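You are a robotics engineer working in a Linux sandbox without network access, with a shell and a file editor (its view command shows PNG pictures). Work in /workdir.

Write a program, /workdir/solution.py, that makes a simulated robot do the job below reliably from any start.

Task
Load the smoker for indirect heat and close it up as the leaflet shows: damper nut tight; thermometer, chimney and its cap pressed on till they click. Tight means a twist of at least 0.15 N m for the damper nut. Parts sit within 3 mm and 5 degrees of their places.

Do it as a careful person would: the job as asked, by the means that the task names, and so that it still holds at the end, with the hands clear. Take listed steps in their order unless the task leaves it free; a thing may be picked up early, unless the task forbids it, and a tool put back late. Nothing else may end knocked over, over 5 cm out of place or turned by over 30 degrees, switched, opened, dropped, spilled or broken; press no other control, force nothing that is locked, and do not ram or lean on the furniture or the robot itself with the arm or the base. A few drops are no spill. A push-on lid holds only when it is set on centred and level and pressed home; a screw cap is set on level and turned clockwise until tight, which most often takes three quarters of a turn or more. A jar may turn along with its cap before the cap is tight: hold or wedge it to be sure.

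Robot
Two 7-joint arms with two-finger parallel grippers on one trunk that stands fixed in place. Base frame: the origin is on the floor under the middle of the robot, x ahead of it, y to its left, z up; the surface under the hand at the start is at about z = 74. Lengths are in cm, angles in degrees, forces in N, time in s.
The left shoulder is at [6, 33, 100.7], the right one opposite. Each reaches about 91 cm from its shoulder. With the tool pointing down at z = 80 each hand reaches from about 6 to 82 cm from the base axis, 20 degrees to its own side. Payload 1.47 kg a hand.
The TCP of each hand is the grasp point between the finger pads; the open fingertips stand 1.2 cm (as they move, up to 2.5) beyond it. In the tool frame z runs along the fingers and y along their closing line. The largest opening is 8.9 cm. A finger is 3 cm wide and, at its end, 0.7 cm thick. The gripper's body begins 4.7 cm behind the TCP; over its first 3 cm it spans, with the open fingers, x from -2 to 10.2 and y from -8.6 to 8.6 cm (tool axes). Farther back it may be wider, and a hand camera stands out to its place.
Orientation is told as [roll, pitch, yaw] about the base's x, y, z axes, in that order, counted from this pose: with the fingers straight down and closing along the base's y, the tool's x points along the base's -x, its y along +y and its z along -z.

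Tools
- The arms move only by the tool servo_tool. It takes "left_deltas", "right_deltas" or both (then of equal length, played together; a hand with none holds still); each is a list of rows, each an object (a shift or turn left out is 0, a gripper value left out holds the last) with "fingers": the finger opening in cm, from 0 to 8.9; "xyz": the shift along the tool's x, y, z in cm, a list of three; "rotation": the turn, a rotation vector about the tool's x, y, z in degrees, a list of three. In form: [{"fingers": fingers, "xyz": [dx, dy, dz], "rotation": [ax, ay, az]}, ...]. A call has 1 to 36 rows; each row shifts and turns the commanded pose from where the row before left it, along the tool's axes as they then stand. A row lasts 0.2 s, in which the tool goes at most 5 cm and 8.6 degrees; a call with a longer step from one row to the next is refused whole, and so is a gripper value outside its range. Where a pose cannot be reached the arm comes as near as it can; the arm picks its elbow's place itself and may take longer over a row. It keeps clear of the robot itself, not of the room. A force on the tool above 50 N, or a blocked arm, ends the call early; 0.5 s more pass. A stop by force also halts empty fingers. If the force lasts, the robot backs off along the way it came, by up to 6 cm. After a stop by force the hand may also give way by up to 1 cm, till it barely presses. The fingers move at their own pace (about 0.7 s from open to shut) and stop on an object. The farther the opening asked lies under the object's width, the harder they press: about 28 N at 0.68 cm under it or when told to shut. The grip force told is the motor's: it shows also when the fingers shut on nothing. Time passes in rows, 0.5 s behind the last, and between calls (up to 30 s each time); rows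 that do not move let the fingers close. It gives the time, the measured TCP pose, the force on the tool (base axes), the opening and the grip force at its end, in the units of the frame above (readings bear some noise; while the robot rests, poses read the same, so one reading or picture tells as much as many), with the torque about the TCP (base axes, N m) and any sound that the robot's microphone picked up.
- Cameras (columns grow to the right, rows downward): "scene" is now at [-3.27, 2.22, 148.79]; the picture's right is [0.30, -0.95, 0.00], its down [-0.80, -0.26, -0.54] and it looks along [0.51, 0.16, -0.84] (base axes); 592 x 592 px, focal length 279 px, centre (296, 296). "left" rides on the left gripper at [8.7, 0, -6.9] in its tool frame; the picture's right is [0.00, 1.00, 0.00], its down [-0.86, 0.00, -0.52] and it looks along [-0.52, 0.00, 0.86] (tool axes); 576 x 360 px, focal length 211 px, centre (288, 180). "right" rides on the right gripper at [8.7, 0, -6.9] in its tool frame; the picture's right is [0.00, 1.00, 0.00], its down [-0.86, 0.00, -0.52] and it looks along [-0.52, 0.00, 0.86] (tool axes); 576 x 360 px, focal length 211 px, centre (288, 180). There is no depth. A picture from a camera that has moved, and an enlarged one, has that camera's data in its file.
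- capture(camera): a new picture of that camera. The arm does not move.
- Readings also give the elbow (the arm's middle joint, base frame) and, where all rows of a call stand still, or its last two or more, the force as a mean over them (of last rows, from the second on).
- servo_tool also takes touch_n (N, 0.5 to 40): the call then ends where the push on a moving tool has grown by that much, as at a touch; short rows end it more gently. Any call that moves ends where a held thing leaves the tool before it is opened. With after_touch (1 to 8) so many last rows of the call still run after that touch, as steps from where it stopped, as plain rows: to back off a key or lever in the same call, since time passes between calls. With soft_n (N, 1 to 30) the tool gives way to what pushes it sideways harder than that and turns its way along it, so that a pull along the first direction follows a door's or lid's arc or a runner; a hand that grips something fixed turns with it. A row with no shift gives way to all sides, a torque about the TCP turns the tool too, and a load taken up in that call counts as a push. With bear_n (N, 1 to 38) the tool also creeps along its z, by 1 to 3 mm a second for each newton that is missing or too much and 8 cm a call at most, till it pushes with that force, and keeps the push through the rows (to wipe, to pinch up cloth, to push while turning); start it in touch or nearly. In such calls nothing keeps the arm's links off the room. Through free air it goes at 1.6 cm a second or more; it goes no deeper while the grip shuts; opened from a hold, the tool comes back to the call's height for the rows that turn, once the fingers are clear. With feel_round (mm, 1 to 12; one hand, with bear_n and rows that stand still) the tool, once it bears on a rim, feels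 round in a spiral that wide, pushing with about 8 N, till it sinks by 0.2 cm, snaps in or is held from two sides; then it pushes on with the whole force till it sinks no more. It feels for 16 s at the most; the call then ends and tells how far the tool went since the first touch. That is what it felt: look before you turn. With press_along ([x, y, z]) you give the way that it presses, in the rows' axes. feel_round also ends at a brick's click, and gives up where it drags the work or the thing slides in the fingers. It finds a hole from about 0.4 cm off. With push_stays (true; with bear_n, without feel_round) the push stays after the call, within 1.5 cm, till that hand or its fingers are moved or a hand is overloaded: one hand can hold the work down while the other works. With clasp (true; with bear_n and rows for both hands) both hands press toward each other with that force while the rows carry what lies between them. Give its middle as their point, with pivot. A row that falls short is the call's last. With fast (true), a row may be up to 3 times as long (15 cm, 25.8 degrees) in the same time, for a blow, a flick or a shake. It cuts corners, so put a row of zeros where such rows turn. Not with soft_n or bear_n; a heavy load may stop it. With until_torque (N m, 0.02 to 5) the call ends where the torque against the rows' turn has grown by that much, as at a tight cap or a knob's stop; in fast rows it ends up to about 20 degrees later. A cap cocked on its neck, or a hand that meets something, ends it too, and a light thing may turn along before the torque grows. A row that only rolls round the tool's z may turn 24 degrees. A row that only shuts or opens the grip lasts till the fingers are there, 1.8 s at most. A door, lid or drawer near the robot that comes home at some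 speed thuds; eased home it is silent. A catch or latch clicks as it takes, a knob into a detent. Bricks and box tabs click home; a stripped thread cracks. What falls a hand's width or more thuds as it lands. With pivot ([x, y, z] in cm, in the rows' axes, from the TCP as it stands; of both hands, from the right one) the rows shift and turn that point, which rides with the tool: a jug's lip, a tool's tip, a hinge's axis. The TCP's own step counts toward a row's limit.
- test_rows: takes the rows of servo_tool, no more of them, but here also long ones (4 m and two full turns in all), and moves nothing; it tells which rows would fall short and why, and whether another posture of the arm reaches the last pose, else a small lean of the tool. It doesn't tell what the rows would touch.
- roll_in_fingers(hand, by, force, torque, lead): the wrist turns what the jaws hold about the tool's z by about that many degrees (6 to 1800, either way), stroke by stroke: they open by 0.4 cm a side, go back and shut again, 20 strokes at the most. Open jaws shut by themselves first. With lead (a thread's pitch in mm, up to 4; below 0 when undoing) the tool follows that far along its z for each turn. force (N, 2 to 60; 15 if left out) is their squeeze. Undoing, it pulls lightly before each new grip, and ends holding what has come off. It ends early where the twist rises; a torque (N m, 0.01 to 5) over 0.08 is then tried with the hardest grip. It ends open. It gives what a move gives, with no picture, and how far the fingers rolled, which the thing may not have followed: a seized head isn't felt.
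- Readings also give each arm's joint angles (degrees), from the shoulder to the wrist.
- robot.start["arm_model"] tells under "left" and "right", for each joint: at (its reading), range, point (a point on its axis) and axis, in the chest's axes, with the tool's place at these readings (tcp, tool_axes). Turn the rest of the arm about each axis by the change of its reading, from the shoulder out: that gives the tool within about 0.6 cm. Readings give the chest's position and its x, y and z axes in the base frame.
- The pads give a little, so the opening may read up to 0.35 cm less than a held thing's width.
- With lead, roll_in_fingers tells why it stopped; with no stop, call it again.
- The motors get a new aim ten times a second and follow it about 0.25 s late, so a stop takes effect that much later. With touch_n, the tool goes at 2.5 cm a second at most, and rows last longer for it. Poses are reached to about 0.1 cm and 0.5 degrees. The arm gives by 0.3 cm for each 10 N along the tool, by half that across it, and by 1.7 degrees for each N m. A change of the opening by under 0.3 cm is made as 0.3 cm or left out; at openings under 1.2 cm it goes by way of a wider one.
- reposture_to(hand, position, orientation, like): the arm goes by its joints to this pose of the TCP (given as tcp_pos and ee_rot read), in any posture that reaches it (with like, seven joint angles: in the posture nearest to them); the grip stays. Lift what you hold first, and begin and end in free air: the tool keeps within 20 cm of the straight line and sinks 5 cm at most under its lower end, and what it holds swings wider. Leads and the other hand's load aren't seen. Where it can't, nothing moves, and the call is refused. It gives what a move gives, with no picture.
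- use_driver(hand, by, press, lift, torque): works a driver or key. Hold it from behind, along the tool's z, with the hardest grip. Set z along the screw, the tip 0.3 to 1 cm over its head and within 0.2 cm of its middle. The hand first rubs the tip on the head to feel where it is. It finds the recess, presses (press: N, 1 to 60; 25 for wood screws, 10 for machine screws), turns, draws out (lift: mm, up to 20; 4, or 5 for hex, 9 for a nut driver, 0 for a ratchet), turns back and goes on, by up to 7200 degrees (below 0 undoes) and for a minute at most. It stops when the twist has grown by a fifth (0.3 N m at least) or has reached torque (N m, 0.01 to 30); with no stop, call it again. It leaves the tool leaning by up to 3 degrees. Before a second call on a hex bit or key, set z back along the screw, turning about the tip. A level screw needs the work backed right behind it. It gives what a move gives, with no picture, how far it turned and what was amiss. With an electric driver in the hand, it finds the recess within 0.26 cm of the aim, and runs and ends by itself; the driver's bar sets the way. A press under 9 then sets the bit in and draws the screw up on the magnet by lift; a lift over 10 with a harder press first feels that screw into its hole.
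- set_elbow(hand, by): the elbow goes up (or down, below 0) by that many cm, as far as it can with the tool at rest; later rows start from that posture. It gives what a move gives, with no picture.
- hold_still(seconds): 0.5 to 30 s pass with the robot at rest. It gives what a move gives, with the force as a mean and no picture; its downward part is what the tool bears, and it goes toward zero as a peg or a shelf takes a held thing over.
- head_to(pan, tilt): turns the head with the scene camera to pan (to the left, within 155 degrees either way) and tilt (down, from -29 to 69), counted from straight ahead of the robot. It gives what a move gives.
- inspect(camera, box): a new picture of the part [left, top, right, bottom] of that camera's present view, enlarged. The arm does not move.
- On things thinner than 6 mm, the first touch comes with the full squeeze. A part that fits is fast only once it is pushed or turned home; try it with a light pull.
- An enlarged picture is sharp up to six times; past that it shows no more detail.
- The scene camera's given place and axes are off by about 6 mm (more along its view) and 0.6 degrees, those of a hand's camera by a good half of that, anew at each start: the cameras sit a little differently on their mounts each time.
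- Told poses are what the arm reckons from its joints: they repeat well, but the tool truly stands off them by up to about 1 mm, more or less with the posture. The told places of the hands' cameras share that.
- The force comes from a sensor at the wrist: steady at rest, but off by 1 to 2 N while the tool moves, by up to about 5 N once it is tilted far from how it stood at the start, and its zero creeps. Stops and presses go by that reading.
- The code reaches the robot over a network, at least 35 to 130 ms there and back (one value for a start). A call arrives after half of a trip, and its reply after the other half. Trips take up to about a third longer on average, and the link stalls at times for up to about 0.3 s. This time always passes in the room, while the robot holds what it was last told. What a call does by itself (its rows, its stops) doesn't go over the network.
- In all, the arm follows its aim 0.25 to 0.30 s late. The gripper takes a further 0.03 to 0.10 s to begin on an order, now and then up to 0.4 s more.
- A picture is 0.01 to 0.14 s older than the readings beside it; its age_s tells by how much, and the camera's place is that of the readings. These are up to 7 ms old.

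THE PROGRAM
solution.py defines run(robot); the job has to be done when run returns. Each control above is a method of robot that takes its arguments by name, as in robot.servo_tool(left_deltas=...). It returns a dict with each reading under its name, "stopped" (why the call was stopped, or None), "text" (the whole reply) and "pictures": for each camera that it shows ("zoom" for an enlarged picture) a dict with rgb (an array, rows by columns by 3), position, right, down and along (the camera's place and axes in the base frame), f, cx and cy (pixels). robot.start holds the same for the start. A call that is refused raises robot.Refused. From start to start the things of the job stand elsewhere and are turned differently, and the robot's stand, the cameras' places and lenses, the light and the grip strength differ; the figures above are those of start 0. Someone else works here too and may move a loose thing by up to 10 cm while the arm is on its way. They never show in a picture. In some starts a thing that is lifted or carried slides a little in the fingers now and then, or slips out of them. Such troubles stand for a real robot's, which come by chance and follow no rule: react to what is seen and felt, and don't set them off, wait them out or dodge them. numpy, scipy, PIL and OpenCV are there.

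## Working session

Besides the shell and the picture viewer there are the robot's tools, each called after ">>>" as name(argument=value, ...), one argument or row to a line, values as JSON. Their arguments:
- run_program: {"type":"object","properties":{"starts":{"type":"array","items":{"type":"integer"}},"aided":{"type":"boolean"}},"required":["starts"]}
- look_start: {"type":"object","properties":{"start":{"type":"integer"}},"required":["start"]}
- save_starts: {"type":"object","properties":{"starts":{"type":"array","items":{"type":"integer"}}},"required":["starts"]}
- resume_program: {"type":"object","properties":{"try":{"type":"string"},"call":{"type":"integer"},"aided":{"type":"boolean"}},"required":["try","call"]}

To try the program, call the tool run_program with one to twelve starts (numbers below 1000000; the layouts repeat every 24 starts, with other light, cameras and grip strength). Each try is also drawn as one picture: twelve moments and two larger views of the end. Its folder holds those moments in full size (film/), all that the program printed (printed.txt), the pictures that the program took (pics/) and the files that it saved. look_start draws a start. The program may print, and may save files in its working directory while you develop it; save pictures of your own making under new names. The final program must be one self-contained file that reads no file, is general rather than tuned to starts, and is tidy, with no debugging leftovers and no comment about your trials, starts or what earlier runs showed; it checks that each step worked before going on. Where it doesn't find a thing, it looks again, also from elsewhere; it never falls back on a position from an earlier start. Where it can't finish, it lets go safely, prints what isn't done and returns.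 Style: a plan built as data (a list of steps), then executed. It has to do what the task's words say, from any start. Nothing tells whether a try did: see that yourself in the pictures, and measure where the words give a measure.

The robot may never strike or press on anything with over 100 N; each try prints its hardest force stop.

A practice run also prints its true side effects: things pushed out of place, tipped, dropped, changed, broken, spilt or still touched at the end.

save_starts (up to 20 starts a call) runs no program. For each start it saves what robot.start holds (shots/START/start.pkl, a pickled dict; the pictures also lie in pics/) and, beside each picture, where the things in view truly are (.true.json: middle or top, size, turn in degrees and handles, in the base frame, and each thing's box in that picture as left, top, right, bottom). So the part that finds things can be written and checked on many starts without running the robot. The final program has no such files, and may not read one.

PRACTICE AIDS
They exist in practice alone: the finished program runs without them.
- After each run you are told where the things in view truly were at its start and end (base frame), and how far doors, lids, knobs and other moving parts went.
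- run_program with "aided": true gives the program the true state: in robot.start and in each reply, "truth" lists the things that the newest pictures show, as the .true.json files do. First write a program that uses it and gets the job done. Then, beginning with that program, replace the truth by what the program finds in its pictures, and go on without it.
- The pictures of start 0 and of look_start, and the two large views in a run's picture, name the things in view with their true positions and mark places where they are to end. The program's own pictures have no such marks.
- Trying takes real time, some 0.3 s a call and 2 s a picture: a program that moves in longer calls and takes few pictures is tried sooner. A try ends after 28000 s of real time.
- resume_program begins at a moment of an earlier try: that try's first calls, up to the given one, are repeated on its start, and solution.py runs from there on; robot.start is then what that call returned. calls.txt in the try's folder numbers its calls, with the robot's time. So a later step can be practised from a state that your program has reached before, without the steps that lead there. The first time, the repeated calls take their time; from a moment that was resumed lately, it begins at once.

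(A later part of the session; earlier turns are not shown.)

```bash
cd /workdir; cat src/70_handling.py
```

```text
# ---------------------------------------------------------------------------------------- handling

IN_HAND, SLID = (0.4, 0.05, 0.5, 1, 8, 1), (1, 0.2, 1, 4, 25, 4)
IN_PLACE = (0.4, 0.4, 0.001, 0.01, 0.01, 4)
NUDGES = [(0, 0), (0, 0.14), (0, -0.14), (0.22, 0), (-0.22, 0), (0, 0.28), (0, -0.28),
          *product((0.25, -0.25), (0.2, -0.2)), (0, 0.07), (0, -0.07)]


class Handler:
    """Takes the things of a scene from place to place."""

    def __init__(self, scene):
        self.scene = scene

    # Planning.

    def options(self, parts, goals, max_tilt):
        scene = self.scene
        found = [way for part in parts for way in transfers(scene.arms, part, goals, scene.things, max_tilt)]
        return sorted(found, key=lambda transfer: transfer.cost + 0.3 * scene.parked(transfer.arm))

    def choose(self, parts, goals, max_tilt):
        """The best transfer of one of the parts to one of the goals that an arm can follow, or None."""
        scene, refused = self.scene, []
        for transfer in self.options(parts, goals, max_tilt):
            arm, part = transfer.arm, transfer.part
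            pick, place = transfer.origin @ transfer.grip, raised(transfer.goal @ transfer.carry, transfer.drop)
            if any(arm is other and max(gap(pick, a)[1], gap(place, b)[1]) < 14 for other, a, b in refused):
                continue
            scene.make_way(arm)
            above_pick, above_place = (scene.hover_over(arm, pose, 7, transfer.opening) for pose in (pick, place))
            there = route(arm, scene.relief(), arm.pose, above_pick, min(arm.opening, transfer.opening))
            onward = there and route(arm, scene.relief(part), above_pick, above_place, transfer.hold.width,
                                     apply(inverse(transfer.carry), part.kind.shape.surface))
            if onward and arm.can_follow([*there, pick]) and arm.can_follow([*there, *onward, place]):
                return transfer
            refused.append((arm, pick, place))
            if len(refused) == 20:
                break
        return None

    def free_spots(self, part):
        """Free places on the bench that lie well apart, those in easy reach of both arms first."""
        bench, relief = self.scene.bench, self.scene.relief(part)
        radius = length((part.kind.shape.corners - part.kind.shape.middle)[:, :2]).max()
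        spots = np.array([bench.pose @ frame(x, y) for x, y in product(range(-30, 18, 2), range(-46, 47, 2))
                          if abs(x) + radius < 29 and abs(y) + radius < 45])
        room = np.vstack([circle(r, 0.1) for r in np.arange(0.5, radius + 2)])
        spots = spots[relief.lift(spots, room, 1) <= 0]
        costs = length(spots[:, :2, 3] - (40, 0)) + 3 * relief.lift(spots, circle(radius + 5, 0), 2)
        chosen = []
        for spot in spots[np.argsort(costs)]:
            if all(gap(spot, other)[0] > 9 for other in chosen):
                chosen.append(spot)
        return chosen

    def stage(self, part, suits=lambda trial: True):
        """Moves a part to a free place, to lie there in a way that suits. Tells whether there was a way."""
        kind = part.kind
        for spot, rest in product(self.free_spots(part)[:6], kind.rests):
            yaws = (0,) if kind.fold == 0 and not tilt_of(rest) else range(0, 360 // (kind.fold or 1), 45)
            poses = [spot @ frame(yaw=yaw) @ rest for yaw in yaws]
            if self.options([part], poses, MAX_TILT):
                poses = [pose for pose in poses if suits(Thing(kind, pose))]
                transfer = poses and self.choose([part], poses, MAX_TILT)
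                if transfer:
                    with self.holding(transfer):
                        self.set_aside(transfer)
                    return True
        return False

    # Carrying.

    @contextmanager
    def holding(self, transfer):
        """Picks the part up. After a setback it is put back, or looked for if it has left the fingers."""
        arm, part = transfer.arm, transfer.part
        try:
            self.pick(transfer)
            yield
        except Setback:
            if arm.load and arm.grips():
                with suppress(Setback):
                    arm.move(self.scene.hover_over(arm, arm.pose, max(transfer.goal[2, 3] + 8 - part.pose[2, 3], 3)), step=1.5)
                    self.set_aside(transfer._replace(goal=transfer.origin, drop=0), insist=True)
            if arm.load:
                self.lay_down(arm)
                self.scene.look_for(part)
            raise

    def pick(self, transfer):
        scene, arm, part, hold = self.scene, transfer.arm, transfer.part, transfer.hold
        scene.go(arm, scene.hover_over(arm, part.pose @ transfer.grip, 7, transfer.opening), transfer.opening)
        for height in (HEAD_ROOM, 0):
            if not scene.refit(part, [arm.look_at(part)], reach=0.6):
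                self.back_off(arm, part, "is not where it was")
            scene.relocate(part, nearest_turn(part.kind, part.pose, transfer.origin))
            target = raised(part.pose @ transfer.grip, height)
            arm.align(raised(target, arm.pose[2, 3] - target[2, 3]), 0.12)
            if arm.feel_to(target, 4) > 0.3:
                self.back_off(arm, part, "is hemmed in")
        arm.align(target, 0.12)
        arm.set_fingers(hold.width - hold.squeeze)
        if not arm.grips() or abs(arm.opening - hold.width) > 0.4:
            arm.set_fingers(transfer.opening)
            self.back_off(arm, part, "was not gripped as it should be")
        slack = (inverse(arm.pose) @ part.pose - inverse(transfer.grip))[:3, 3]
        arm.take(part, frame(slack[0], 0, slack[2]) @ inverse(transfer.carry))
        arm.clicked = False
        if np.allclose(transfer.grip, transfer.carry):
            part.trace = trace_of(part, arm.look_at(part), scene.things)
        arm.move(raised(arm.pose, 1), step=0.5)
        arm.move(scene.hover_over(arm, raised(arm.pose, -1), 4), step=1.5)
        self.check_load(arm, arm.look_at(part))

    def back_off(self, arm, part, reason):
        arm.move(self.scene.hover_over(arm, arm.pose, 4), step=2)
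        self.scene.look_for(part)
        raise Setback(f"the {part.kind.name} {reason}")

    def check_load(self, arm, view):
        """Finds out whether the part has slid in the fingers, and how far."""
        part, others = arm.load, self.scene.besides(arm.load)
        before = support_of(part, visible_edges(part, [view], others))
        for trace, spread, reach in ((part.trace, IN_HAND, 0.9), (None, SLID, 1.8)):
            trial = Thing(part.kind, part.pose, trace=trace)
            fit([trial], [view], others, spread, reach, view.tool[:3, :3])
            if trial.support > max(before + CLEARLY, 0.5):
                arm.take(part, inverse(view.tool) @ nearest_turn(part.kind, trial.pose, part.pose))
            if max(trial.support, before) > 0.5:
                break
        part.trace = trace_of(part, view, others)

    def let_go(self, arm):
        if arm.load:
            arm.release()
        arm.set_fingers(release_opening(arm.opening))
        arm.move(raised(arm.pose, 2), step=0.7)
        arm.move(self.scene.hover_over(arm, raised(arm.pose, -2), 8), step=2)

    def lay_down(self, arm):
        """Lowers what is still in the fingers onto whatever lies below, and lets go."""
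        if arm.grips():
            with suppress(Lost):
                arm.feel_to(raised(arm.pose, TABLE - apply(arm.pose, arm.load_points)[:, 2].min()), 3)
        self.let_go(arm)

    def set_aside(self, transfer, insist=False):
        """Sets the part in hand down at the transfer's goal, as a loose thing."""
        arm, part = transfer.arm, transfer.part
        landing = Landing(self, transfer, self.scene.bench, Fit(), insist)
        landing.bring()
        landing.lower(landing.drop or -0.5)
        self.let_go(arm)
        part.pose = nearest_turn(part.kind, transfer.goal, part.pose) if part.kind.fold else transfer.goal
        if not self.scene.refit(part, [arm.look_at(part)]):
            self.scene.look_for(part)

    # Working on a part where it is.

    def reach(self, part, hold, opening, price=lambda arm, poses: 0):
        """Brings an arm to the handiest grip of a hold on a part, with the fingers at an opening."""
        scene = self.scene
        grips, _, costs = grips_of(hold)
        poses = (part.pose @ part.kind.symmetries[None] @ grips[:, None]).reshape(-1, 4, 4)
        totals, drops = Site(scene.arms, scene.things, part, poses[0, :3, 3]).place_costs(poses, opening, MAX_TILT)
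        totals += [np.repeat(costs, len(part.kind.symmetries)) + price(arm, poses) + 0.3 * arm.effort(poses).clip(0, 4)
                   for arm in scene.arms]
        totals[:, drops > 0] = np.inf
        for which, index in zip(*np.unravel_index(np.argsort(totals, axis=None)[:12], totals.shape)):
            arm, pose = scene.arms[which], poses[index]
            with suppress(Setback):
                if np.isfinite(totals[which, index]):
                    scene.go(arm, scene.hover_over(arm, pose, 6, opening + 0.1), opening, then=[pose])
                    arm.move(raised(pose, 1.8), step=2)
                    arm.align(raised(pose, 1.8))
                    return arm, pose
        raise Setback(f"no hand can get at the {part.kind.name}")

    def grip_in_place(self, part, hold, price=lambda arm, poses: 0):
        arm, pose = self.reach(part, hold, hold.width + 1.2, price)
        if arm.feel_to(pose, 4) > 0.3:
            self.let_go(arm)
            raise Setback(f"the fingers do not get round the {part.kind.name}")
        arm.set_fingers(hold.width - hold.squeeze)
        if not arm.grips():
            self.let_go(arm)
            raise Setback(f"the fingers missed the {part.kind.name}")
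        return arm

    def touch_top(self, part, opening):
        """Sets the fingertips on top of a part."""
        top = (*part.kind.shape.middle[:2], part.kind.shape.corners[:, 2].max())
        arm, pose = self.reach(part, Hold((top,), opening, 0, (0,), LEANS, steps(-24, 24, 8), (0, 90), squares=False), opening)
        if arm.feel_to(raised(pose, -1), 2.5, 0.2) < 0.2:
            arm.move(self.scene.hover_over(arm, pose, 6), step=2)
            raise Setback(f"the fingertips missed the {part.kind.name}")
        return arm

    def draw_firebox(self, box, by):
        """Draws the firebox by its rim, the freest way that leads toward the robot. Tells whether there was one."""
        scene = self.scene
        relief = Relief([thing for thing in scene.things if box not in thing.stack])
        shifts = [frame(share * by * np.cos(a), share * by * np.sin(a))
                  for share in (1, 0.85, 0.7, 0.5) for a in np.radians([180, 160, 200, 140, 220])]
        free = [shift for shift in shifts if relief.lift((shift @ box.pose)[None], box.kind.shape.surface, 0.5)[0] <= 0]
        if not free:
            return False
        shift = min(free, key=lambda shift: shift[0, 3])
        rims = [Hold(((*point, 12.28),), 0.85, 1, (1.5,), spins=(spin, spin + 180))
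                for point, spin in (((13.62, 0), 90), ((-13.62, 0), 90), ((0, 9.12), 0), ((0, -9.12), 0))]
        arm = self.grip_in_place(box, min(rims, key=lambda rim: apply(box.pose, rim.points[0])[0]))
        start = arm.pose
        try:
            arm.move(shift @ start, step=0.3)
        finally:
            scene.relocate(box, frame(*(arm.pose - start)[:2, 3]) @ box.pose)
            box.views = ()
            self.let_go(arm)
        scene.examine(box)
        return True


class Fit(NamedTuple):
    """How a part goes into its place."""
    entry: float = 0              # the height over its place from which it has to fit in
    pin: bool = False             # whether it goes onto a pin or into a hole
    max_tilt: float = 35          # of the tool
    detour: tuple = (0, 0)        # how far aside it comes down to its entry


class Landing:
    """A carried part's way to its place."""

    def __init__(self, handler, transfer, base, fit, insist=False):
        self.handler, self.transfer, self.base, self.fit, self.insist = handler, transfer, base, fit, insist
        self.scene, self.arm, self.part, self.drop = handler.scene, transfer.arm, transfer.part, transfer.drop
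        self.seat, self.planned = inverse(base.pose) @ transfer.goal, inverse(transfer.carry)

    def tool(self, height=0.0, aside=(0, 0)):
        """The tool's pose when the part is at a height over its place, and aside from it along the base's axes."""
        goal = self.base.pose @ frame(*aside) @ self.seat
        if self.part.kind.fold == 0:
            goal = nearest_turn(self.part.kind, goal, goal @ self.transfer.carry @ self.arm.load_pose)
        return raised(goal @ inverse(self.arm.load_pose), height)

    @property
    def height(self):
        """How high the part is over its place."""
        return self.arm.pose[2, 3] - self.tool()[2, 3]

    def allow_for_slide(self):
        """Makes sure that the hand still has room at the place after the part has slid in it."""
        distance, angle = gap(self.planned, self.arm.load_pose)
        if distance > 0.25 or angle > 3:
            site = Site([self.arm], self.scene.things, self.part, self.tool()[:3, 3])
            costs, drops = site.place_costs(self.tool()[None], self.transfer.hold.width, self.fit.max_tilt + 20)
            if np.isfinite(costs.min()):
                self.drop, self.planned = drops[0], self.arm.load_pose
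            elif self.insist:
                self.arm.take(self.part, inverse(self.transfer.carry))
            else:
                raise Setback(f"the {self.part.kind.name} has slid too far in the fingers")

    def bring(self):
        """Carries the part to just over its place."""
        scene, arm, detour = self.scene, self.arm, self.fit.detour
        self.allow_for_slide()
        lowest = self.tool(self.drop, detour)
        above = scene.hover_over(arm, lowest, max(scene.relief().lift(lowest[None], arm.load_points, 1)[0] + 1.5, 5))
        scene.go(arm, above)
        self.sight()
        arm.align(self.tool(self.height, detour))

    def sight(self):
        """Looks at the part in hand and at what it goes onto, in one view."""
        scene, part = self.scene, self.part
        near = np.vstack([apply(part.pose, part.kind.shape.hull), part.middle + block(-6, 6, -6, 6, -5, -5)])
        view = self.arm.look(near if part.kind.small else None)
        self.handler.check_load(self.arm, view)
        self.allow_for_slide()
        shown = [thing for thing in self.base.stack if thing is not scene.bench and scene.shows([view], thing)]
        if shown and max(support_of(thing, visible_edges(thing, [view], scene.things)) for thing in shown) < 0.12:
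            raise Setback(f"the {self.base.kind.name} is not where it was")

    def lower(self, height, aside=(0, 0), step=0.16):
        """Lowers the part to a height over its place, or till it touches. Tells whether it got there."""
        self.arm.align(self.tool(self.height, aside))
        if self.height > height:
            self.arm.feel_to(self.tool(height, aside), 3, step)
        return self.height < max(height, 0) + 0.3

    def land(self):
        """Brings the part down till it rests. Where it catches on an edge, the way in is felt for."""
        arm, entry = self.arm, self.fit.entry
        self.bring()
        last_look = max(entry + 0.7, self.drop)
        if self.height > last_look + 1 and self.lower(last_look, self.fit.detour, 0.4):
            self.sight()
        for nudge in [(0, 0)] * 3 if self.fit.pin else NUDGES:
            if self.lower(self.drop or -0.3, nudge):
                return
            if self.height > max(entry, self.drop) + 0.9:
                break
            if self.fit.pin and self.feel_in():
                return
            arm.move(raised(arm.pose, max(entry + 0.7 - self.height, 0) if self.fit.pin else 0.6), step=0.6)
            self.sight()
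        raise Setback(f"the {self.part.kind.name} does not go down")

    def feel_in(self):
        self.arm.bear_down(6, feel=4)
        if self.height < self.fit.entry - 0.3:
            self.arm.feel_to(raised(self.arm.pose, min((self.drop or -0.3) - self.height, -0.1)), 3, 0.16)
        return self.height < self.drop + 0.3
```

```bash
cd /workdir; cat src/80_job.py
```

```text
# --------------------------------------------------------------------------------------------- job

ATTEMPTS = 8


class Job:
    """Works through a plan. A step that suffers a setback is taken again."""

    def __init__(self, robot, plan):
        self.plan, self.setbacks = plan, (Setback, robot.Refused)
        self.scene = Scene(robot, [FIREBOX, BOARD] + [step.part for step in plan if isinstance(step, Put)])
        self.handler = Handler(self.scene)
        self.done = {}            # the thing that each finished step has dealt with
        self.tries = Counter()
        self.home = set()         # the parts that have clicked into place
        self.leeway = 4.3         # how far the firebox may yet be drawn from where it stood

    @property
    def left(self):
        return [step for step in self.plan if step not in self.done]

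    def work(self):
        while self.left and self.tries[self.left[0]] < ATTEMPTS:
            self.attempt(self.left[0])

    def attempt(self, step):
        self.tries[step] += 1
        try:
            self.done[step] = step.perform(self)
        except self.setbacks as setback:
            print(f"{step}: {setback}")

    def retire(self):
        """Lets go of whatever is held and takes the hands clear."""
        for arm in self.scene.arms:
            with suppress(*self.setbacks):
                if arm.load:
                    self.handler.lay_down(arm)
                self.scene.park(arm)

    def the(self, kind):
        return self.scene.find([thing for thing in self.scene.inventory if thing.kind is kind])[0]

    def loose(self, kind):
        """The parts of a kind that are still to be placed; only the strays if some have fallen into the firebox."""
        placed = [thing for step, thing in self.done.items() if isinstance(step, Put)]
        parts = self.scene.find([thing for thing in self.scene.inventory if thing.kind is kind and thing not in placed])
        return [part for part in parts if part.middle[2] > TABLE + 3 and lies_over(part.middle, self.the(FIREBOX))] or parts

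    def make_room(self):
        """Draws the open firebox a little toward the robot, once. Tells whether it did."""
        leeway, self.leeway = self.leeway, 0
        return leeway > 0 and not self.the(LID).base and self.handler.draw_firebox(self.the(FIREBOX), leeway)


class Survey:
    def __str__(self):
        return "find the parts"

    def perform(self, job):
        job.scene.survey()


@dataclass(frozen=True, eq=False)
class Put:
    part: Kind
    onto: Kind
    place: tuple                  # of the part's origin, in the frame of what it goes onto
    fit: Fit = Fit()

    def __str__(self):
        return f"put the {self.part.name} in its place"

    def goal(self, job):
        return job.the(self.onto).pose @ frame(*self.place)

    def perform(self, job):
        scene, base = job.scene, job.the(self.onto)
        if job.tries[self] > 1 or not base.views:
            scene.examine(base)
        transfer = self.prepare(job)
        arm, part = transfer.arm, transfer.part
        with job.handler.holding(transfer):
            landing = Landing(job.handler, transfer, base, self.fit)
            landing.land()
            job.handler.let_go(arm)
        part.base = base
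        if arm.clicked:
            job.home.add(part)
        self.verify(job, part, [arm.look_at(part)], dropped=landing.drop > 0)
        return part

    def prepare(self, job):
        """A transfer of a part to the place. If there is none, the part or the firebox is shifted till there is."""
        scene, handler, max_tilt = job.scene, job.handler, self.fit.max_tilt
        for _ in range(4):
            parts = job.loose(self.part)
            if self.part not in (BRIQUETTE, STICK):
                scene.examine(parts[0])
            goals, others = tipped(self.part, self.goal(job)), scene.besides(parts[0])
            transfer = handler.choose(parts, goals, max_tilt)
            if transfer:
                return transfer
            if not (handler.stage(parts[0], lambda trial: transfers(scene.arms, trial, goals, [*others, trial], max_tilt))
                    or job.make_room()):
                break
        raise Setback(f"there is no way to grip the {self.part.name}")

    def seat(self, job, part):
        return nearest_turn(part.kind, self.goal(job), part.pose)

    def offset(self, job, part):
        """How far and by what angle a part is off its place."""
        seat = self.seat(job, part)
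        return length(apply(seat, part.kind.shape.middle) - part.middle), gap(seat, part.pose)[1]

    def verify(self, job, part, views, dropped):
        """Makes sure that a part sits in its place, from more sides if the views leave a doubt."""
        scene, seat = job.scene, self.seat(job, part)
        slack = (inverse(seat) @ part.pose @ frame(*part.kind.shape.middle))
        shift = slack[:3, 3] - part.kind.shape.middle
        shift = seat[:3, :3] @ shift
        pivot = frame(*apply(seat, part.kind.shape.middle))
        settled = frame(*shift[:2]) @ pivot @ frame(yaw=yaw_of(part.pose @ inverse(seat))) @ inverse(pivot) @ seat
        scene.relocate(part, nearest_turn(part.kind, settled, self.goal(job)))
        part.views = ()
        seen = scene.refit(part, views, IN_PLACE, 0.5, gain=0 if dropped else 0.1)
        distance, angle = self.offset(job, part)
        if not seen or part.support < 0.5 or distance > 0.2 or angle > 3:
            views = views + scene.look_round(part.middle, part.kind.shape.radius + 2, 2)
            part.views = ()
            scene.refit(part, views, IN_PLACE, 0.6)
            seen = scene.refit(part, views, ANY_WAY, gain=0.1)
            distance, angle = self.offset(job, part)
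        print(f"{part.kind.name}: {10 * distance:.1f} mm and {angle:.1f} degrees off its place")
        if not seen:
            scene.look_for(part)
            raise Setback(f"the {part.kind.name} is not in its place")
        if (distance > 0.4 or angle > 6) and part not in job.home:
            part.base = None
            raise Setback(f"the {part.kind.name} is off its place")


@dataclass(frozen=True, eq=False)
class Fetch:
    """Moves a part out from behind the smoker while that is open, if the lid would bar the way to it."""
    part: Kind
    lid: Put

    def __str__(self):
        return f"bring the {self.part.name} within reach"

    def perform(self, job):
        scene, part = job.scene, job.the(self.part)
        closed = [Thing(LID, self.lid.goal(job)) if thing.kind is LID else thing for thing in scene.things]
        if ease_of_picking(scene.arms, part, closed) > 7:
            scene.examine(part)
            job.handler.stage(part) or job.make_room() and job.handler.stage(part)


@dataclass(frozen=True, eq=False)
class Tighten:
    part: Kind
    torque: float                 # N m
    lead: float                   # mm

    def __str__(self):
        return f"tighten the {self.part.name}"

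    def perform(self, job):
        nut = job.the(self.part)
        upright = self.part.holds[0]._replace(depths=(0.3,), pitches=(0,))
        arm = job.handler.grip_in_place(nut, upright, lambda arm, poses: np.abs(arm.heading(poses)[1] - 130) / 40)
        try:
            arm.servo([{"rotation": [0, 0, 10]}] * 9 + [{}], bear_n=4)
            for _ in range(4):
                reply = arm.call("roll_in_fingers", hand=arm.name, by=1080, force=15, torque=self.torque, lead=self.lead)
                if "torque asked for" in str(reply["stopped"]):
                    return nut
        finally:
            job.handler.let_go(arm)
        raise Setback(f"the {self.part.name} does not get tight")


@dataclass(frozen=True, eq=False)
class Press:
    part: Kind
    opening: float                # of the fingertips that press on it

    def __str__(self):
        return f"press the {self.part.name} home"

    def perform(self, job):
        part = job.the(self.part)
        if part not in job.home:
            arm = job.handler.touch_top(part, self.opening)
            arm.clicked, touch = False, arm.pose
            for force in (16, 26, 36):
                if not arm.clicked:
                    arm.bear_down(force)
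            arm.move(raised(touch, 1), step=0.7)
            arm.move(job.scene.hover_over(arm, touch, 6), step=2)
            if not arm.clicked:
                raise Setback(f"the {self.part.name} did not click")
            job.home.add(part)
        return part


CELLS = ((-2.62, 0), (2.62, 0), (-2.62, 5.03), (-2.62, -5.03), (2.62, 5.03), (2.62, -5.03))
CLOSE_UP = Put(LID, FIREBOX, (0, 0, 11.5), Fit(0.8))
PLAN = [
    Survey(),
    Put(BASKET, FIREBOX, (-7.2, 0, 2.9), Fit(6.9)),
    *(Put(BRIQUETTE, BASKET, (x, y, 0.4), Fit(1.7)) for x, y in CELLS),
    *(Put(STICK, BASKET, (x, 0, 3.2)) for x in (-2.62, 2.62)),
    Put(PAN, FIREBOX, (7.2, 0, 2.9), Fit(6.9)),
    Put(BAFFLE, FIREBOX, (0, 0, 2.9), Fit(6.9)),
    Put(CUP, FIREBOX, (16.33, 0, 4.25), Fit(2.35, pin=True, detour=(0.5, 0))),
    Put(GRATE, FIREBOX, (0, 0, 9.8), Fit(2.5)),
    Put(MEAT, FIREBOX, (7.2, 0, 10.27)),
    *(Fetch(part, CLOSE_UP) for part in (DAMPER, NUT, THERMOMETER, PIPE, CAP)),
    CLOSE_UP,
    Put(DAMPER, LID, (-7.5, 0, 6.2), Fit(2.1, pin=True)),
    Put(NUT, LID, (-7.5, 0, 7.45), Fit(0.85, pin=True)),
    Tighten(NUT, torque=0.22, lead=1),
    Put(THERMOMETER, LID, (6.6, -4.2, 6.2), Fit(2.0, pin=True)),
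    Press(THERMOMETER, opening=0),
    Put(PIPE, LID, (8.8, 4, 6.2), Fit(1.3, pin=True, max_tilt=50)),
    Press(PIPE, opening=2.5),
    Put(CAP, LID, (8.8, 4, 6.2 + PIPE_LENGTH - 0.96), Fit(1.0, pin=True)),
    Press(CAP, opening=0),
]


def run(robot):
    job = Job(robot, PLAN)
    try:
        job.work()
    finally:
        job.retire()
        for step in job.left:
            print(f"Not done: {step}.")
```

```bash
cd /workdir; cat src/00_head.py src/20_models.py src/40_arm.py
```

```text
"""Load the smoker for indirect heat and close it up as its leaflet shows.

The hand cameras survey the bench, and models of the parts are fitted to the edges in their
pictures. PLAN, at the end of this file, lists the steps. Each step looks at its part again, picks
a grip that suits both ends of the way, sets the part in under force control and checks the result.
Lengths are in cm, angles in degrees and forces in N; a pose is a 4 x 4 matrix.
"""
from collections import Counter
from contextlib import contextmanager, suppress
from dataclasses import dataclass
from functools import cached_property, lru_cache
from itertools import product
from typing import NamedTuple

import cv2
import numpy as np
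from scipy.linalg import block_diag
from scipy.ndimage import gaussian_filter1d, maximum_filter1d
from scipy.spatial import ConvexHull
from scipy.spatial.transform import Rotation

TABLE = 74.0
HANDS = {"left": 1, "right": -1}
BOTH = (1, -1)


class Setback(Exception):
    """An attempt went wrong in a way that a fresh look and another attempt may mend."""
# ------------------------------------------------------------------------------------------ models

DOWN = np.diag([-1.0, 1, -1, 1])     # the tool with its fingers down, closing along y


class Hold(NamedTuple):
    """A family of grips on a part: the pads close on one of the points, along its y unless spun."""
    points: tuple                 # best first
    width: float
    squeeze: float                # the opening asked lies this far under the width
    depths: tuple                 # how far the fingertips pass the point, best first
    pitches: tuple = (0,)         # turns of the tool about the closing line
    rolls: tuple = (0,)           # turns of the tool about its x
    spins: tuple = (0,)           # turns of the grip about the part's z
    slant: float = 0.0            # how the faces that are gripped lean about the tool's x
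    sides: tuple = (0,)           # how far beside the middle of the pads the point lies
    squares: bool = True          # whether the pads undo a roll by turning the part to face them


@dataclass(eq=False)
class Kind:
    name: str
    shape: Shape
    tone: tuple = (0, 0, 0)       # log brightness, log red/green and log blue/green against the bench
    fold: int = 1                 # how often it looks the same in one turn about z; 0 if it is round
    flips: tuple = (np.eye(4),)   # other turns that leave it the same
    rests: tuple = (np.eye(4),)   # how it may lie on a level surface, upright first
    mistakes: tuple = (np.eye(4),)    # poses that a first search may take for its own
    details: Shape = None         # the features that tell those apart
    hollow: Shape = None          # what stands in the gripper's way, where that is less than the shape
    holds: tuple = ()
    may_drop: float = 0.0         # how far over its place it may be let go if the fingers find no room
    may_tip: float = 0.0          # and by what angle off level

    @cached_property
    def symmetries(self):
        turns = self.fold or 24
        return np.array([flip @ frame(yaw=360 * k / turns) for flip in self.flips for k in range(turns)])

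    @property
    def small(self):
        return self.shape.radius < 4


def lying(shape, tilt):
    """The pose of a shape that is tilted and rests on z = 0, with its middle over the origin."""
    pose = turn(y=tilt) @ frame(*-shape.middle)
    return raised(pose, -apply(pose, shape.corners)[:, 2].min())


def upside_down(height, about="y"):
    return frame(z=height) @ turn(**{about: 180})


def vent_holes(x, z):
    return [circle(0.52, z, x + dx, dy, 16) for dx, dy in ((1.6, 0), (-1.6, 0), (0, 1.6), (0, -1.6))]


def firebox_shape():
    lip = walls([(13.5 + out, 9 + out, z)
                 for out, z in ((0.55, 11.3), (0.55, 12.28), (0.35, 12.28), (0.13, 11.75), (0.13, 11.3))])
    body = walls([(13.5 - t, 9 - t, z) for t in (0, 0.3) for z in (2.6, 11.47)])
    rails = [block(-11, 11, 8.1 * s, 8.7 * s, 9.4, 9.77) for s in BOTH]
    guide = (0.2, 2.9), (0.62, 2.9), (0.62, 9.3), (0.42, 9.3), (0.2, 8.6)
    guides = [np.array([[x * t, y * s, z] for y in (7.4, 8.7) for x, z in guide]) for s in BOTH for t in BOTH]
    floor, ring = block(-13.2, 13.2, -8.7, 8.7, 2.6, 2.9), cylinder(2.4, 6, 6.6, 16.33)
    return Shape(lip + body + rails + guides + [floor, ring], [circle(2.1, 6.6, 16.33)], spacing=0.4)


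def lid_shape():
    body = np.vstack([oblong(13.5, 9, 0), oblong(13.5, 9, 1.2), oblong(12.37, 7.85, 6.17)])
    stud, socket = cylinder(0.25, 6.17, 8.3, -7.5, 0, 16), cylinder(0.86, 6.17, 8.17, 6.6, -4.2)
    collar, handle = cylinder(1.55, 6.17, 7.55, 8.8, 4), block(-0.87, 0.87, -4.92, 4.92, 8.8, 10.3)
    marks = vent_holes(-7.5, 6.17) + [circle(0.25, 8.17, 6.6, -4.2, 12), circle(1.3, 7.55, 8.8, 4)]
    return Shape([body, stud, socket, collar, handle], marks)


def basket_shape():
    rim = walls([(5.4 - t, 7.75 - t, z) for t in (0, 0.3) for z in (0, 2.12)])
    dividers = [block(-5.1, 5.1, y - 0.12, y + 0.12, 0, 1.5) for y in (2.48, -2.48)]
    floor, tab = block(-5.3, 5.3, -7.6, 7.6, 0, 0.4), block(-0.12, 0.12, -1.6, 1.6, 1, 5.92)
    return Shape(rim + dividers + [block(-0.12, 0.12, -7.45, 7.45, 0, 1.5), floor, tab])


def grate_shape():
    bars = [rod((1.42 * k, -8.3, 0.29), (1.42 * k, 8.3, 0.29), 0.12) for k in range(-9, 10)]
    sides = [rod((-13, 8.36 * s, 0.28), (13, 8.36 * s, 0.28), 0.16) for s in BOTH]
    posts = [rod((0, 3.03 * s, 0.3), (0, 3.03 * s, 3), 0.2) for s in BOTH]
    return Shape(bars + sides + posts + [rod((0, -2.4, 3.52), (0, 2.4, 3.52), 0.2)], spacing=0.8)


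def cap_shape():
    hat = np.vstack([cylinder(2.4, 1.95, 2.76), circle(0.48, 3.6)])
    return Shape([cylinder(1.55, 0, 0.96), cylinder(1.96, 0.96, 1.17), cylinder(1.24, 1.17, 1.95), hat])


def steps(first, last, step):
    return tuple(sorted(np.arange(first, last + step / 2, step), key=abs))


PIPE_LENGTH = 5.3
SHAPES = {
    "board": Shape([block(-12.2, 12.2, -2.75, 2.75, 0, 0.8), cylinder(0.9, 0.8, 3, 3),
                    *(cylinder(0.24, 0.8, 1.8, x, sides=12) for x in (-2.9, -9.25))]),
    "briquette": Shape([lump(2.12, 2.12, 1.4, 0.69, 0.47)]),
    "meat": Shape([lump(2.85, 6, 2, 0.58, 0.63)]),
    "baffle": Shape([block(-0.14, 0.14, -8, 8, 0, 6.34), block(-1.3, 1.3, -5, 5, 0, 0.3)]),
    "pan": Shape([np.vstack([oblong(5.36, 7.68, 4.17, 1.25), oblong(4.87, 7.25, 0, 1)])]),
    "grate": grate_shape(),
    "cup": Shape([cylinder(1.96, 0, 4.5), cylinder(2.35, 2.24, 2.66)], [circle(1.8, 4.5)]),
    "damper": Shape([cylinder(2.64, 0, 0.8, sides=12)], vent_holes(0, 0.8) + [circle(0.37, 0.8, sides=12)]),
    "nut": Shape([cylinder(0.75, 0, 0.55), cylinder(1.3, 0.55, 1.6)], [circle(0.3, 1.6, sides=12)]),
    "thermometer": Shape([cylinder(0.22, 0, 2.05, sides=12), cylinder(1.95, 2.05, 2.9), cylinder(2.15, 2.9, 3.1)],
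                         [circle(1.89, 3.1)]),
    "pipe": Shape([cylinder(1.95, 0, PIPE_LENGTH)], [circle(1.65, 0), circle(1.65, PIPE_LENGTH)]),
    "cap": cap_shape(),
}
HALF_TURN = (frame(), frame(yaw=180))
LEANS, ANY_PITCH, ANY_SIDE = steps(-30, 30, 10), steps(-165, 180, 15), (0, 0.9, -0.9)

# The bench, with its origin in the middle of its top: the shelf and leaflet over it, and what stands round it.
OVERHANG = [block(21.9, 32.8, -22.4, 22.4, 15.5, 16.9),
            np.vstack([block(22.7, 32.8, -21, 21, 17, 17), block(32, 32.8, -21, 21, 47, 47)])]
BENCH_EDGES = walls([(32.8 + t, 49 + t, 0) for t in (-0.3, 0.6)])
SURROUNDINGS = Kind("surroundings", Shape([
    block(32.8, 60, -120, 120, 0, 90), block(-18, 12, 55.5, 80, 0, 6.5), block(13, 33, 66, 120, 0, 32),
    block(-33, 13, 77, 120, 0, 16), block(10, 24, -120, -55, 0, 20)], spacing=50))
PILLARS = Kind("pillars of the arms", Shape([cylinder(8, 0, 110, 6, 33 * s, 12) for s in BOTH], spacing=50))

BENCH = Kind("bench", Shape([block(-32.8, 32.8, -49, 49, -3, 0), *OVERHANG], spacing=1.0))
BOARD = Kind("fittings board", SHAPES["board"], (0, 0.25, -0.3), mistakes=HALF_TURN,
             details=Shape([cylinder(0.9, 0.8, 3, 3)]))
FIREBOX = Kind("firebox", firebox_shape(), (-1.2, 0, 0.05), mistakes=HALF_TURN,
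               details=Shape([cylinder(2.4, 6, 6.6, 16.33)], [circle(2.1, 6.6, 16.33)]))
BASKET = Kind("charcoal basket", basket_shape(), (0.2, 0, 0.06), fold=2,
              holds=[Hold(((0, 0, 5),), 0.27, 1, (1.5, 1, 0.6), LEANS, spins=(90,))])
BRIQUETTE = Kind("briquette", SHAPES["briquette"], (-1.0, 0, 0.06), fold=4, flips=(frame(), upside_down(2.8)), may_drop=3.2, may_tip=14,
                 holds=[Hold(((0, 0, 1.4),), 4.28, 0.55, (0.7, 0.4), LEANS, steps(-24, 24, 6), squares=False)])
STICK = Kind("hickory stick", Shape([block(-1.18, 1.18, -4.48, 4.48, 0, 2.36)]), (-0.05, 0.21, -0.29), fold=2, may_drop=1.6,
             flips=[frame(z=1.18) @ turn(y=90 * k) @ frame(z=-1.18) for k in range(4)],
             holds=[Hold(tuple((0, y, 1.2) for y in (0, 1.8, -1.8, 3.6, -3.6)), 2.4, 1, (0.7, 0.1, -0.5), LEANS,
                         steps(-40, 40, 10), (90,))])
PAN = Kind("drip pan", SHAPES["pan"], (0.4, 0, 0.08), fold=2,
           hollow=Shape(walls([(5.3 - t, 7.65 - t, z) for t in (0, 0.2) for z in (0, 4.2)])),
           holds=[Hold(((5.22 * s, 0, 3.2),), 0.27, 1, (1.3, 0.8, 0.4), LEANS, spins=(90,), slant=-5 * s) for s in BOTH])
BAFFLE = Kind("heat baffle", SHAPES["baffle"], (-0.1, 0, 0.04), fold=2,
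              holds=[Hold(tuple((0, y, 5.4) for y in steps(-4, 4, 2)), 0.27, 1, (1.5, 1, 0.5), LEANS, steps(-12, 12, 6), (90,))])
GRATE = Kind("cooking grate", SHAPES["grate"], (-0.1, 0, 0.02), fold=2,
             mistakes=[frame(1.42 * k) for k in range(-2, 3)], details=Shape(SHAPES["grate"].solids[-3:]),
             holds=[Hold(((0, 0, 3.57),), 0.5, 1, (1.4, 1), LEANS, spins=(90,))])
MEAT = Kind("brisket", SHAPES["meat"], (-0.63, 0.55, -0.03), fold=2, may_drop=0.3,
            holds=[Hold(tuple((0, y, 2) for y in steps(-1, 1, 1)), 5.72, 0.3, (1.4, 1, 0.6), LEANS, steps(-18, 18, 6), (90,),
                        squares=False)])
LID = Kind("lid", lid_shape(), (-0.75, 0.62, 0.03), mistakes=HALF_TURN,
           holds=[Hold(((0, 0, 9.6),), 1.8, 2, (1.5, 1), LEANS, spins=(90, 270))])
CUP = Kind("grease cup", SHAPES["cup"], (-0.6, 0, 0.03), fold=0, may_drop=1.7,
           holds=[Hold(((0, 0, 3.9),), 3.92, 0.45, (1, 0.7, 0.4, 0), steps(-172.5, 180, 7.5), sides=ANY_SIDE)])
DAMPER = Kind("vent damper", SHAPES["damper"], (-0.2, 0, 0.04), fold=4,
              holds=[Hold(((0, 0, 0.4),), 5.1, 0.6, (0.25, 0.05, -0.15), steps(-40, 40, 10), spins=(15, 45, 75), sides=ANY_SIDE)])
NUT = Kind("damper nut", SHAPES["nut"], (-0.45, 0.2, -0.75), fold=0, rests=(frame(), lying(SHAPES["nut"], 50)),
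           holds=[Hold(((0, 0, 1.1),), 2.58, 0.6, (0.65, 0.3, 0), ANY_PITCH, sides=ANY_SIDE)])
THERMOMETER = Kind("thermometer", SHAPES["thermometer"], (0.15, 0, 0.03), fold=0,
                   rests=(frame(), lying(SHAPES["thermometer"], 49)),
                   holds=[Hold(((0, 0, 2.7),), 4.3, 1, (0.9, 0.6, 0.3), ANY_PITCH)])
PIPE = Kind("chimney pipe", SHAPES["pipe"], (-0.25, 0, 0.05), fold=0, flips=(frame(), upside_down(PIPE_LENGTH)),
            rests=(frame(), lying(SHAPES["pipe"], 90)),
            holds=[Hold(((0, 0, 3.6), (0, 0, 2.7)), 3.9, 1, (1.2, 0.7, 0.35), steps(-172.5, 180, 7.5)),
                   Hold(((0, 0, PIPE_LENGTH / 2),), PIPE_LENGTH, 1, (0.8, 0.2, -0.6), slant=90)])
CAP = Kind("chimney cap", SHAPES["cap"], (-0.86, 0, 0.03), fold=0, rests=(frame(), lying(SHAPES["cap"], 66)),
           holds=[Hold(((0, 0, 2.35),), 4.75, 1, (1, 0.7, 0.4), ANY_PITCH)])


@dataclass(eq=False)
class Thing:
    kind: Kind
    pose: np.ndarray
    support: float = 0.0          # how well its edges showed when it was last fitted
    base: "Thing" = None          # what it has been put in or on
    found: bool = True
    views: tuple = ()             # the best views of it since it last moved
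    trace: tuple = None           # its edges as the camera of the hand that holds it has seen them

    @property
    def middle(self):
        return apply(self.pose, self.kind.shape.middle)

    @property
    def stack(self):
        """What it rests on, from the bottom up, and itself."""
        return [*(self.base.stack if self.base else []), self]


def nearest_turn(kind, pose, like):
    """Of the poses in which a part looks the same as in the given one, the nearest to another."""
    if kind.fold:
        turns = pose @ kind.symmetries
    else:
        turns = np.array([pose @ flip @ frame(yaw=yaw_of(inverse(pose @ flip) @ like)) for flip in kind.flips])
    return turns[np.argmax(np.einsum("nij,ij->n", turns[:, :3, :3], like[:3, :3]))]


# The gripper, in the tool frame.

def fingertip(opening):
    """How far the fingertips stand beyond the TCP."""
    return np.sqrt(5.5 ** 2 - (opening / 2 - 0.86) ** 2) - 2.96


def finger_solids(opening):
    tip, half = fingertip(opening), opening / 2
    swing = np.arcsin((half - 0.9) / 5.5) + np.radians(23)
    knuckle = np.array([3.5 + 5.1 * np.sin(swing), -9.1 + 5.1 * np.cos(swing)])
    disc = circle(0.62, 0, sides=8)[:, :2]
    pad = [(half + y, tip - z) for y, z in ((0, 0), (0.7, 0), (1.4, 1.2), (1.4, 3.9), (0, 4.3))]
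    links = [*pad[3:], (half + 2.5, tip - 5), *(disc + (half + 2.6, tip - 6.1)), *(disc + knuckle), (3.5, -9.1)]
    return [np.array([[x * width, y * side, z] for y, z in section for x in BOTH])
            for section, width in ((pad, 1.5), (links, 1.3)) for side in BOTH]


def finger_edges(opening):
    """Points on the outline of the fingers as the hand camera sees it, and the directions there."""
    tip, half = fingertip(opening), opening / 2
    lines = np.array([((-1, half, tip - 0.2), (1, half, tip - 0.2)), ((-1.37, half, tip - 0.4), (-1.37, half, tip - 3.6)),
                      ((1.36, half + 0.25, tip), (1.36, half + 0.5, tip)),
                      ((1.5, half + 0.78, tip - 0.3), (1.5, half + 0.78, tip - 1.1))])
    start, end = np.concatenate([lines, lines * (1, -1, 1)]).transpose(1, 0, 2)
    return np.linspace(start, end, 8).reshape(-1, 3), np.tile(unit(end - start), (8, 1))


@lru_cache
def finger_points(opening):
    """Points on the fingers, and coarser ones on the rest of the hand."""
    solids = finger_solids(opening)
    return (np.vstack([skin(solid, 0.3) for solid in solids[:2]]),
            np.vstack([skin(solid, 1.0) for solid in solids[2:]] + [HAND_POINTS]))


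def hand_points(opening):
    """Coarse points all over the hand."""
    fingers, rest = finger_points(round(opening, 1))
    return np.vstack([fingers[::8], rest])


PALM = np.vstack([block(-2.4, 2.4, -4.2, 4.2, -4.4, -4.4), block(-3.7, 3.7, -5.2, 5.2, -7, -7)])
HAND_SOLIDS = [PALM, block(-3.7, 3.7, -5.2, 5.2, -15.4, -7), block(-5.7, -3.3, -1.8, 1.8, -11.7, -8),
               np.vstack([block(7.4, 10.9, -1.5, 1.5, -9.8, -7.4), block(8.8, 9.9, -1.5, 1.5, -6.4, -6.4),
                          block(3, 3, -1.5, 1.5, -14, -9)]),
               cylinder(4.7, -30, -15.4, sides=16)]
HAND_POINTS = np.vstack([skin(solid, spacing) for solid, spacing in zip(HAND_SOLIDS, (1, 2, 1.2, 1, 3.5))])
CAMERA_MOUNT = np.array([[0, -0.8557, -0.5174, 8.67], [1, 0, 0, 0], [0, -0.5174, 0.8557, -6.9], [0, 0, 0, 1]])
# --------------------------------------------------------------------------------------------- arm

class Lost(Setback):
    """The part has left the fingers."""


def pace(start, poses, step, angle):
    """Poses along straight lines through the given ones, at most a step and an angle apart."""
    paced = []
    for a, b in zip([start, *poses], poses):
        distance, turned = gap(a, b)
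        count = max(int(np.ceil(max(distance / step, turned / angle) - 1e-6)), 1)
        paced += [between(a, b, (k + 1) / count) for k in range(count)]
    return paced


def rows_through(start, poses):
    motions = [motion_of(inverse(a) @ b) for a, b in zip([start, *poses], poses)]
    return [{"xyz": motion[:3].tolist(), "rotation": motion[3:].tolist()} for motion in motions]


AT_EASE = [10, -50, -30, 127, -23, 97, -95]


class Arm:
    """One arm with its gripper and camera. Both arms share the latest readings."""

    def __init__(self, robot, name, readings):
        self.robot, self.name, self.side, self.readings = robot, name, HANDS[name], readings
        self.shoulder = np.add(readings["chest position"], (6, 33 * self.side, 0))
        self.camera = Camera(readings["pictures"][name]["position"] - (self.pose @ CAMERA_MOUNT)[:3, 3])
        self.load = None              # the thing in the fingers
        self.load_pose = None         # its pose in the tool frame
        self.clicked = False          # whether a click has been heard since it took its last load

    def read(self, what):
        return self.readings[f"{self.name}_{what}"]

    @property
    def pose(self):
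        pose = frame(*self.read("tcp_pos"))
        pose[:3, :3] = Rotation.from_euler("xyz", self.read("ee_rot"), degrees=True).as_matrix()
        return pose @ DOWN

    @property
    def opening(self):
        return max(self.read("grip_width"), 0.0)

    @property
    def load_points(self):
        return apply(self.load_pose, self.load.kind.shape.surface) if self.load else None

    def take(self, part, pose):
        """Notes that the fingers hold a part at a pose in the tool frame."""
        self.load, self.load_pose = part, pose
        part.pose, part.base, part.views = self.pose @ pose, None, ()

    def release(self):
        self.load.trace, self.load = None, None

    def call(self, control, **arguments):
        reply = getattr(self.robot, control)(**arguments)
        self.readings.update(reply)
        self.clicked |= any(sound in str(reply.get("heard")) for sound in ("snap", "click"))
        if self.load:
            self.load.pose = self.pose @ self.load_pose
        return reply

    def servo(self, rows, **options):
        """Plays the rows. Returns the reply of the call that was stopped, or else of the last."""
        for first in range(0, len(rows), 36):
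            reply = self.call("servo_tool", **{f"{self.name}_deltas": rows[first:first + 36]}, **options)
            if reply["stopped"]:
                break
        if self.load and not self.grips():
            raise Lost(f"the {self.load.kind.name} left the fingers")
        return reply

    def grips(self):
        return self.opening > 0.12 and self.read("gripper_force") > 1

    def move(self, *poses, step=3.5, opening=None):
        """Moves through free air. Fingers that are to open do so at the end, and those that are to close do so first."""
        rows = rows_through(self.pose, pace(self.pose, poses, step, 8.2)) + [{}]
        if opening is not None and abs(opening - self.opening) > 0.15:
            fingers = [{"fingers": float(opening)}, {}, {}]
            rows = fingers + rows if opening < self.opening else rows[:-1] + fingers
        reply = self.servo(rows)
        distance, angle = gap(self.pose, poses[-1])
        if reply["stopped"] or distance > 1 or angle > 4:
            raise Setback(f"the {self.name} arm did not get there: {reply['stopped'] or 'it fell short'}")

    def align(self, pose, within=0.07):
        """Moves a short way, as exactly as the arm can."""
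        for _ in range(3):
            distance, angle = gap(self.pose, pose)
            if angle > 0.6:
                self.move(pose, step=1.5)
            elif distance > within:
                self.move(frame(*(pose - self.pose)[:3, 3]) @ self.pose, step=1.5)

    def feel_to(self, pose, force, step=0.4):
        """Moves toward a pose till something resists. Returns how far it then still is from it."""
        self.servo(rows_through(self.pose, pace(self.pose, [pose], step, 2)), touch_n=force)
        return length(pose[:3, 3] - self.pose[:3, 3])

    def bear_down(self, force, feel=None, seconds=1.0):
        """Presses straight down, feeling round for the way in if feel (mm) is given."""
        options = {"feel_round": feel} if feel else {}
        return self.servo([{}] * round(seconds / 0.2), bear_n=force, press_along=(-self.pose[2, :3]).tolist(), **options)

    def set_fingers(self, opening):
        self.servo([{"fingers": float(np.clip(opening, 0, 8.9))}, {}])

    def unwind(self):
        """Brings the elbow back up where a long reach has left the arm in an awkward posture."""
        if self.read("elbow")[2] < 118 or np.abs(self.read("joint angles")[:3]).max() > 100:
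            self.call("reposture_to", hand=self.name, position=self.read("tcp_pos"), orientation=self.read("ee_rot"), like=AT_EASE)

    def can_follow(self, poses):
        kept = [poses[i] for i in np.unique(np.linspace(len(poses) - 1, 0, 34).round().astype(int))]
        reply = self.robot.test_rows(**{f"{self.name}_deltas": rows_through(self.pose, kept)})
        return f"{self.name} hand would fall short" not in reply

    def look(self, points=None):
        """A view from the hand, enlarged to the points if there are any."""
        box = np.array([0, 0, 576, 360])
        if points is not None:
            local = apply(inverse(self.pose @ CAMERA_MOUNT @ twist(self.camera.offset)), points)
            lens = self.robot.start["pictures"][self.name]
            pixels = np.clip(lens["f"] * local[:, :2] / np.maximum(local[:, 2:], 1) + box[2:] / 2, 0, box[2:])
            size = box[2:] * np.clip(((np.ptp(pixels, axis=0) + 16) / box[2:]).max(), 0.2, 1)
            corner = np.clip((pixels.min(0) + pixels.max(0) - size) / 2, 0, box[2:] - size)
            box = np.r_[corner, corner + size].round().astype(int)
        if box[2] - box[0] > 520:
            picture = self.robot.capture(camera=self.name)["pictures"][self.name]
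        else:
            picture = self.robot.inspect(camera=self.name, box=box.tolist())["pictures"]["zoom"]
        return View(picture, self.camera, self.opening)

    def look_at(self, thing):
        shape = thing.kind.shape
        return self.look(apply(thing.pose, shape.middle + 1.4 * (shape.hull - shape.middle)))

    def effort(self, poses):
        """What it takes the arm to go to each of the poses; infinity for those near its limits."""
        strain, turns = self.strain(poses), self.heading(poses)[0] - self.heading(self.pose)[0]
        ways = length(poses[:, :3, 3] - self.pose[:3, 3])
        return np.where(strain < 0.9, strain + ways / 60 + np.abs(turns) / 200, np.inf)

    def heading(self, poses):
        """The tool's yaw, counted within the range that the last joint can turn through."""
        out = poses[..., :3, 3] - 24.7 * poses[..., :3, 2] - self.shoulder
        azimuth = np.degrees(np.arctan2(out[..., 1], out[..., 0]))
        turned = self.side * (yaw_of(poses @ DOWN) - azimuth) % 360
        return azimuth + self.side * turned, turned

    def forearm(self, poses):
        """Where the wrist joint lies from the shoulder, and by what angle the forearm dips toward it."""
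        along = poses[..., :3, 2]
        back = self.shoulder - (poses[..., :3, 3] - 24.7 * along)
        out = 7.6 * unit(back - np.sum(back * along, axis=-1, keepdims=True) * along) - back
        reach = length(out)
        spread = np.arccos(np.clip((35.1 ** 2 + reach ** 2 - 29.8 ** 2) / (70.2 * reach), -1, 1))
        return out, np.degrees(spread - np.arcsin(out[..., 2] / reach)) + 12.7

    def links(self, poses):
        """Points in the middle of the wrist's motor and of the forearm, taken to hang low, as arrays of x, y and z."""
        out, dip = self.forearm(poses)
        back = unit(np.c_[-unit(out[:, :2]), np.tan(np.radians(np.clip(dip / 2, -80, 60)))])
        across = unit(np.cross(poses[:, :3, 2], back))
        return np.transpose(self.shoulder + out + [-5 * across, 5 * across, 0 * back, 7 * back, 14 * back, 21 * back])

    def strain(self, poses):
        """How hard the poses are for the arm: nothing when they are easy, 1 at the limit of what is safe."""
        along, (out, dip) = poses[..., :3, 2], self.forearm(poses)
        reach = length(out)
        bend = np.degrees(np.arctan2(-along[..., 2], np.sum(along[..., :2] * unit(out[..., :2]), axis=-1))) - dip
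        return np.max([np.zeros_like(reach), (reach - 56) / 7, (22 - reach) / 8, (15 - bend) / 40,
                       (np.abs(self.heading(poses)[1] - 176) - 125) / 42], axis=0)
```

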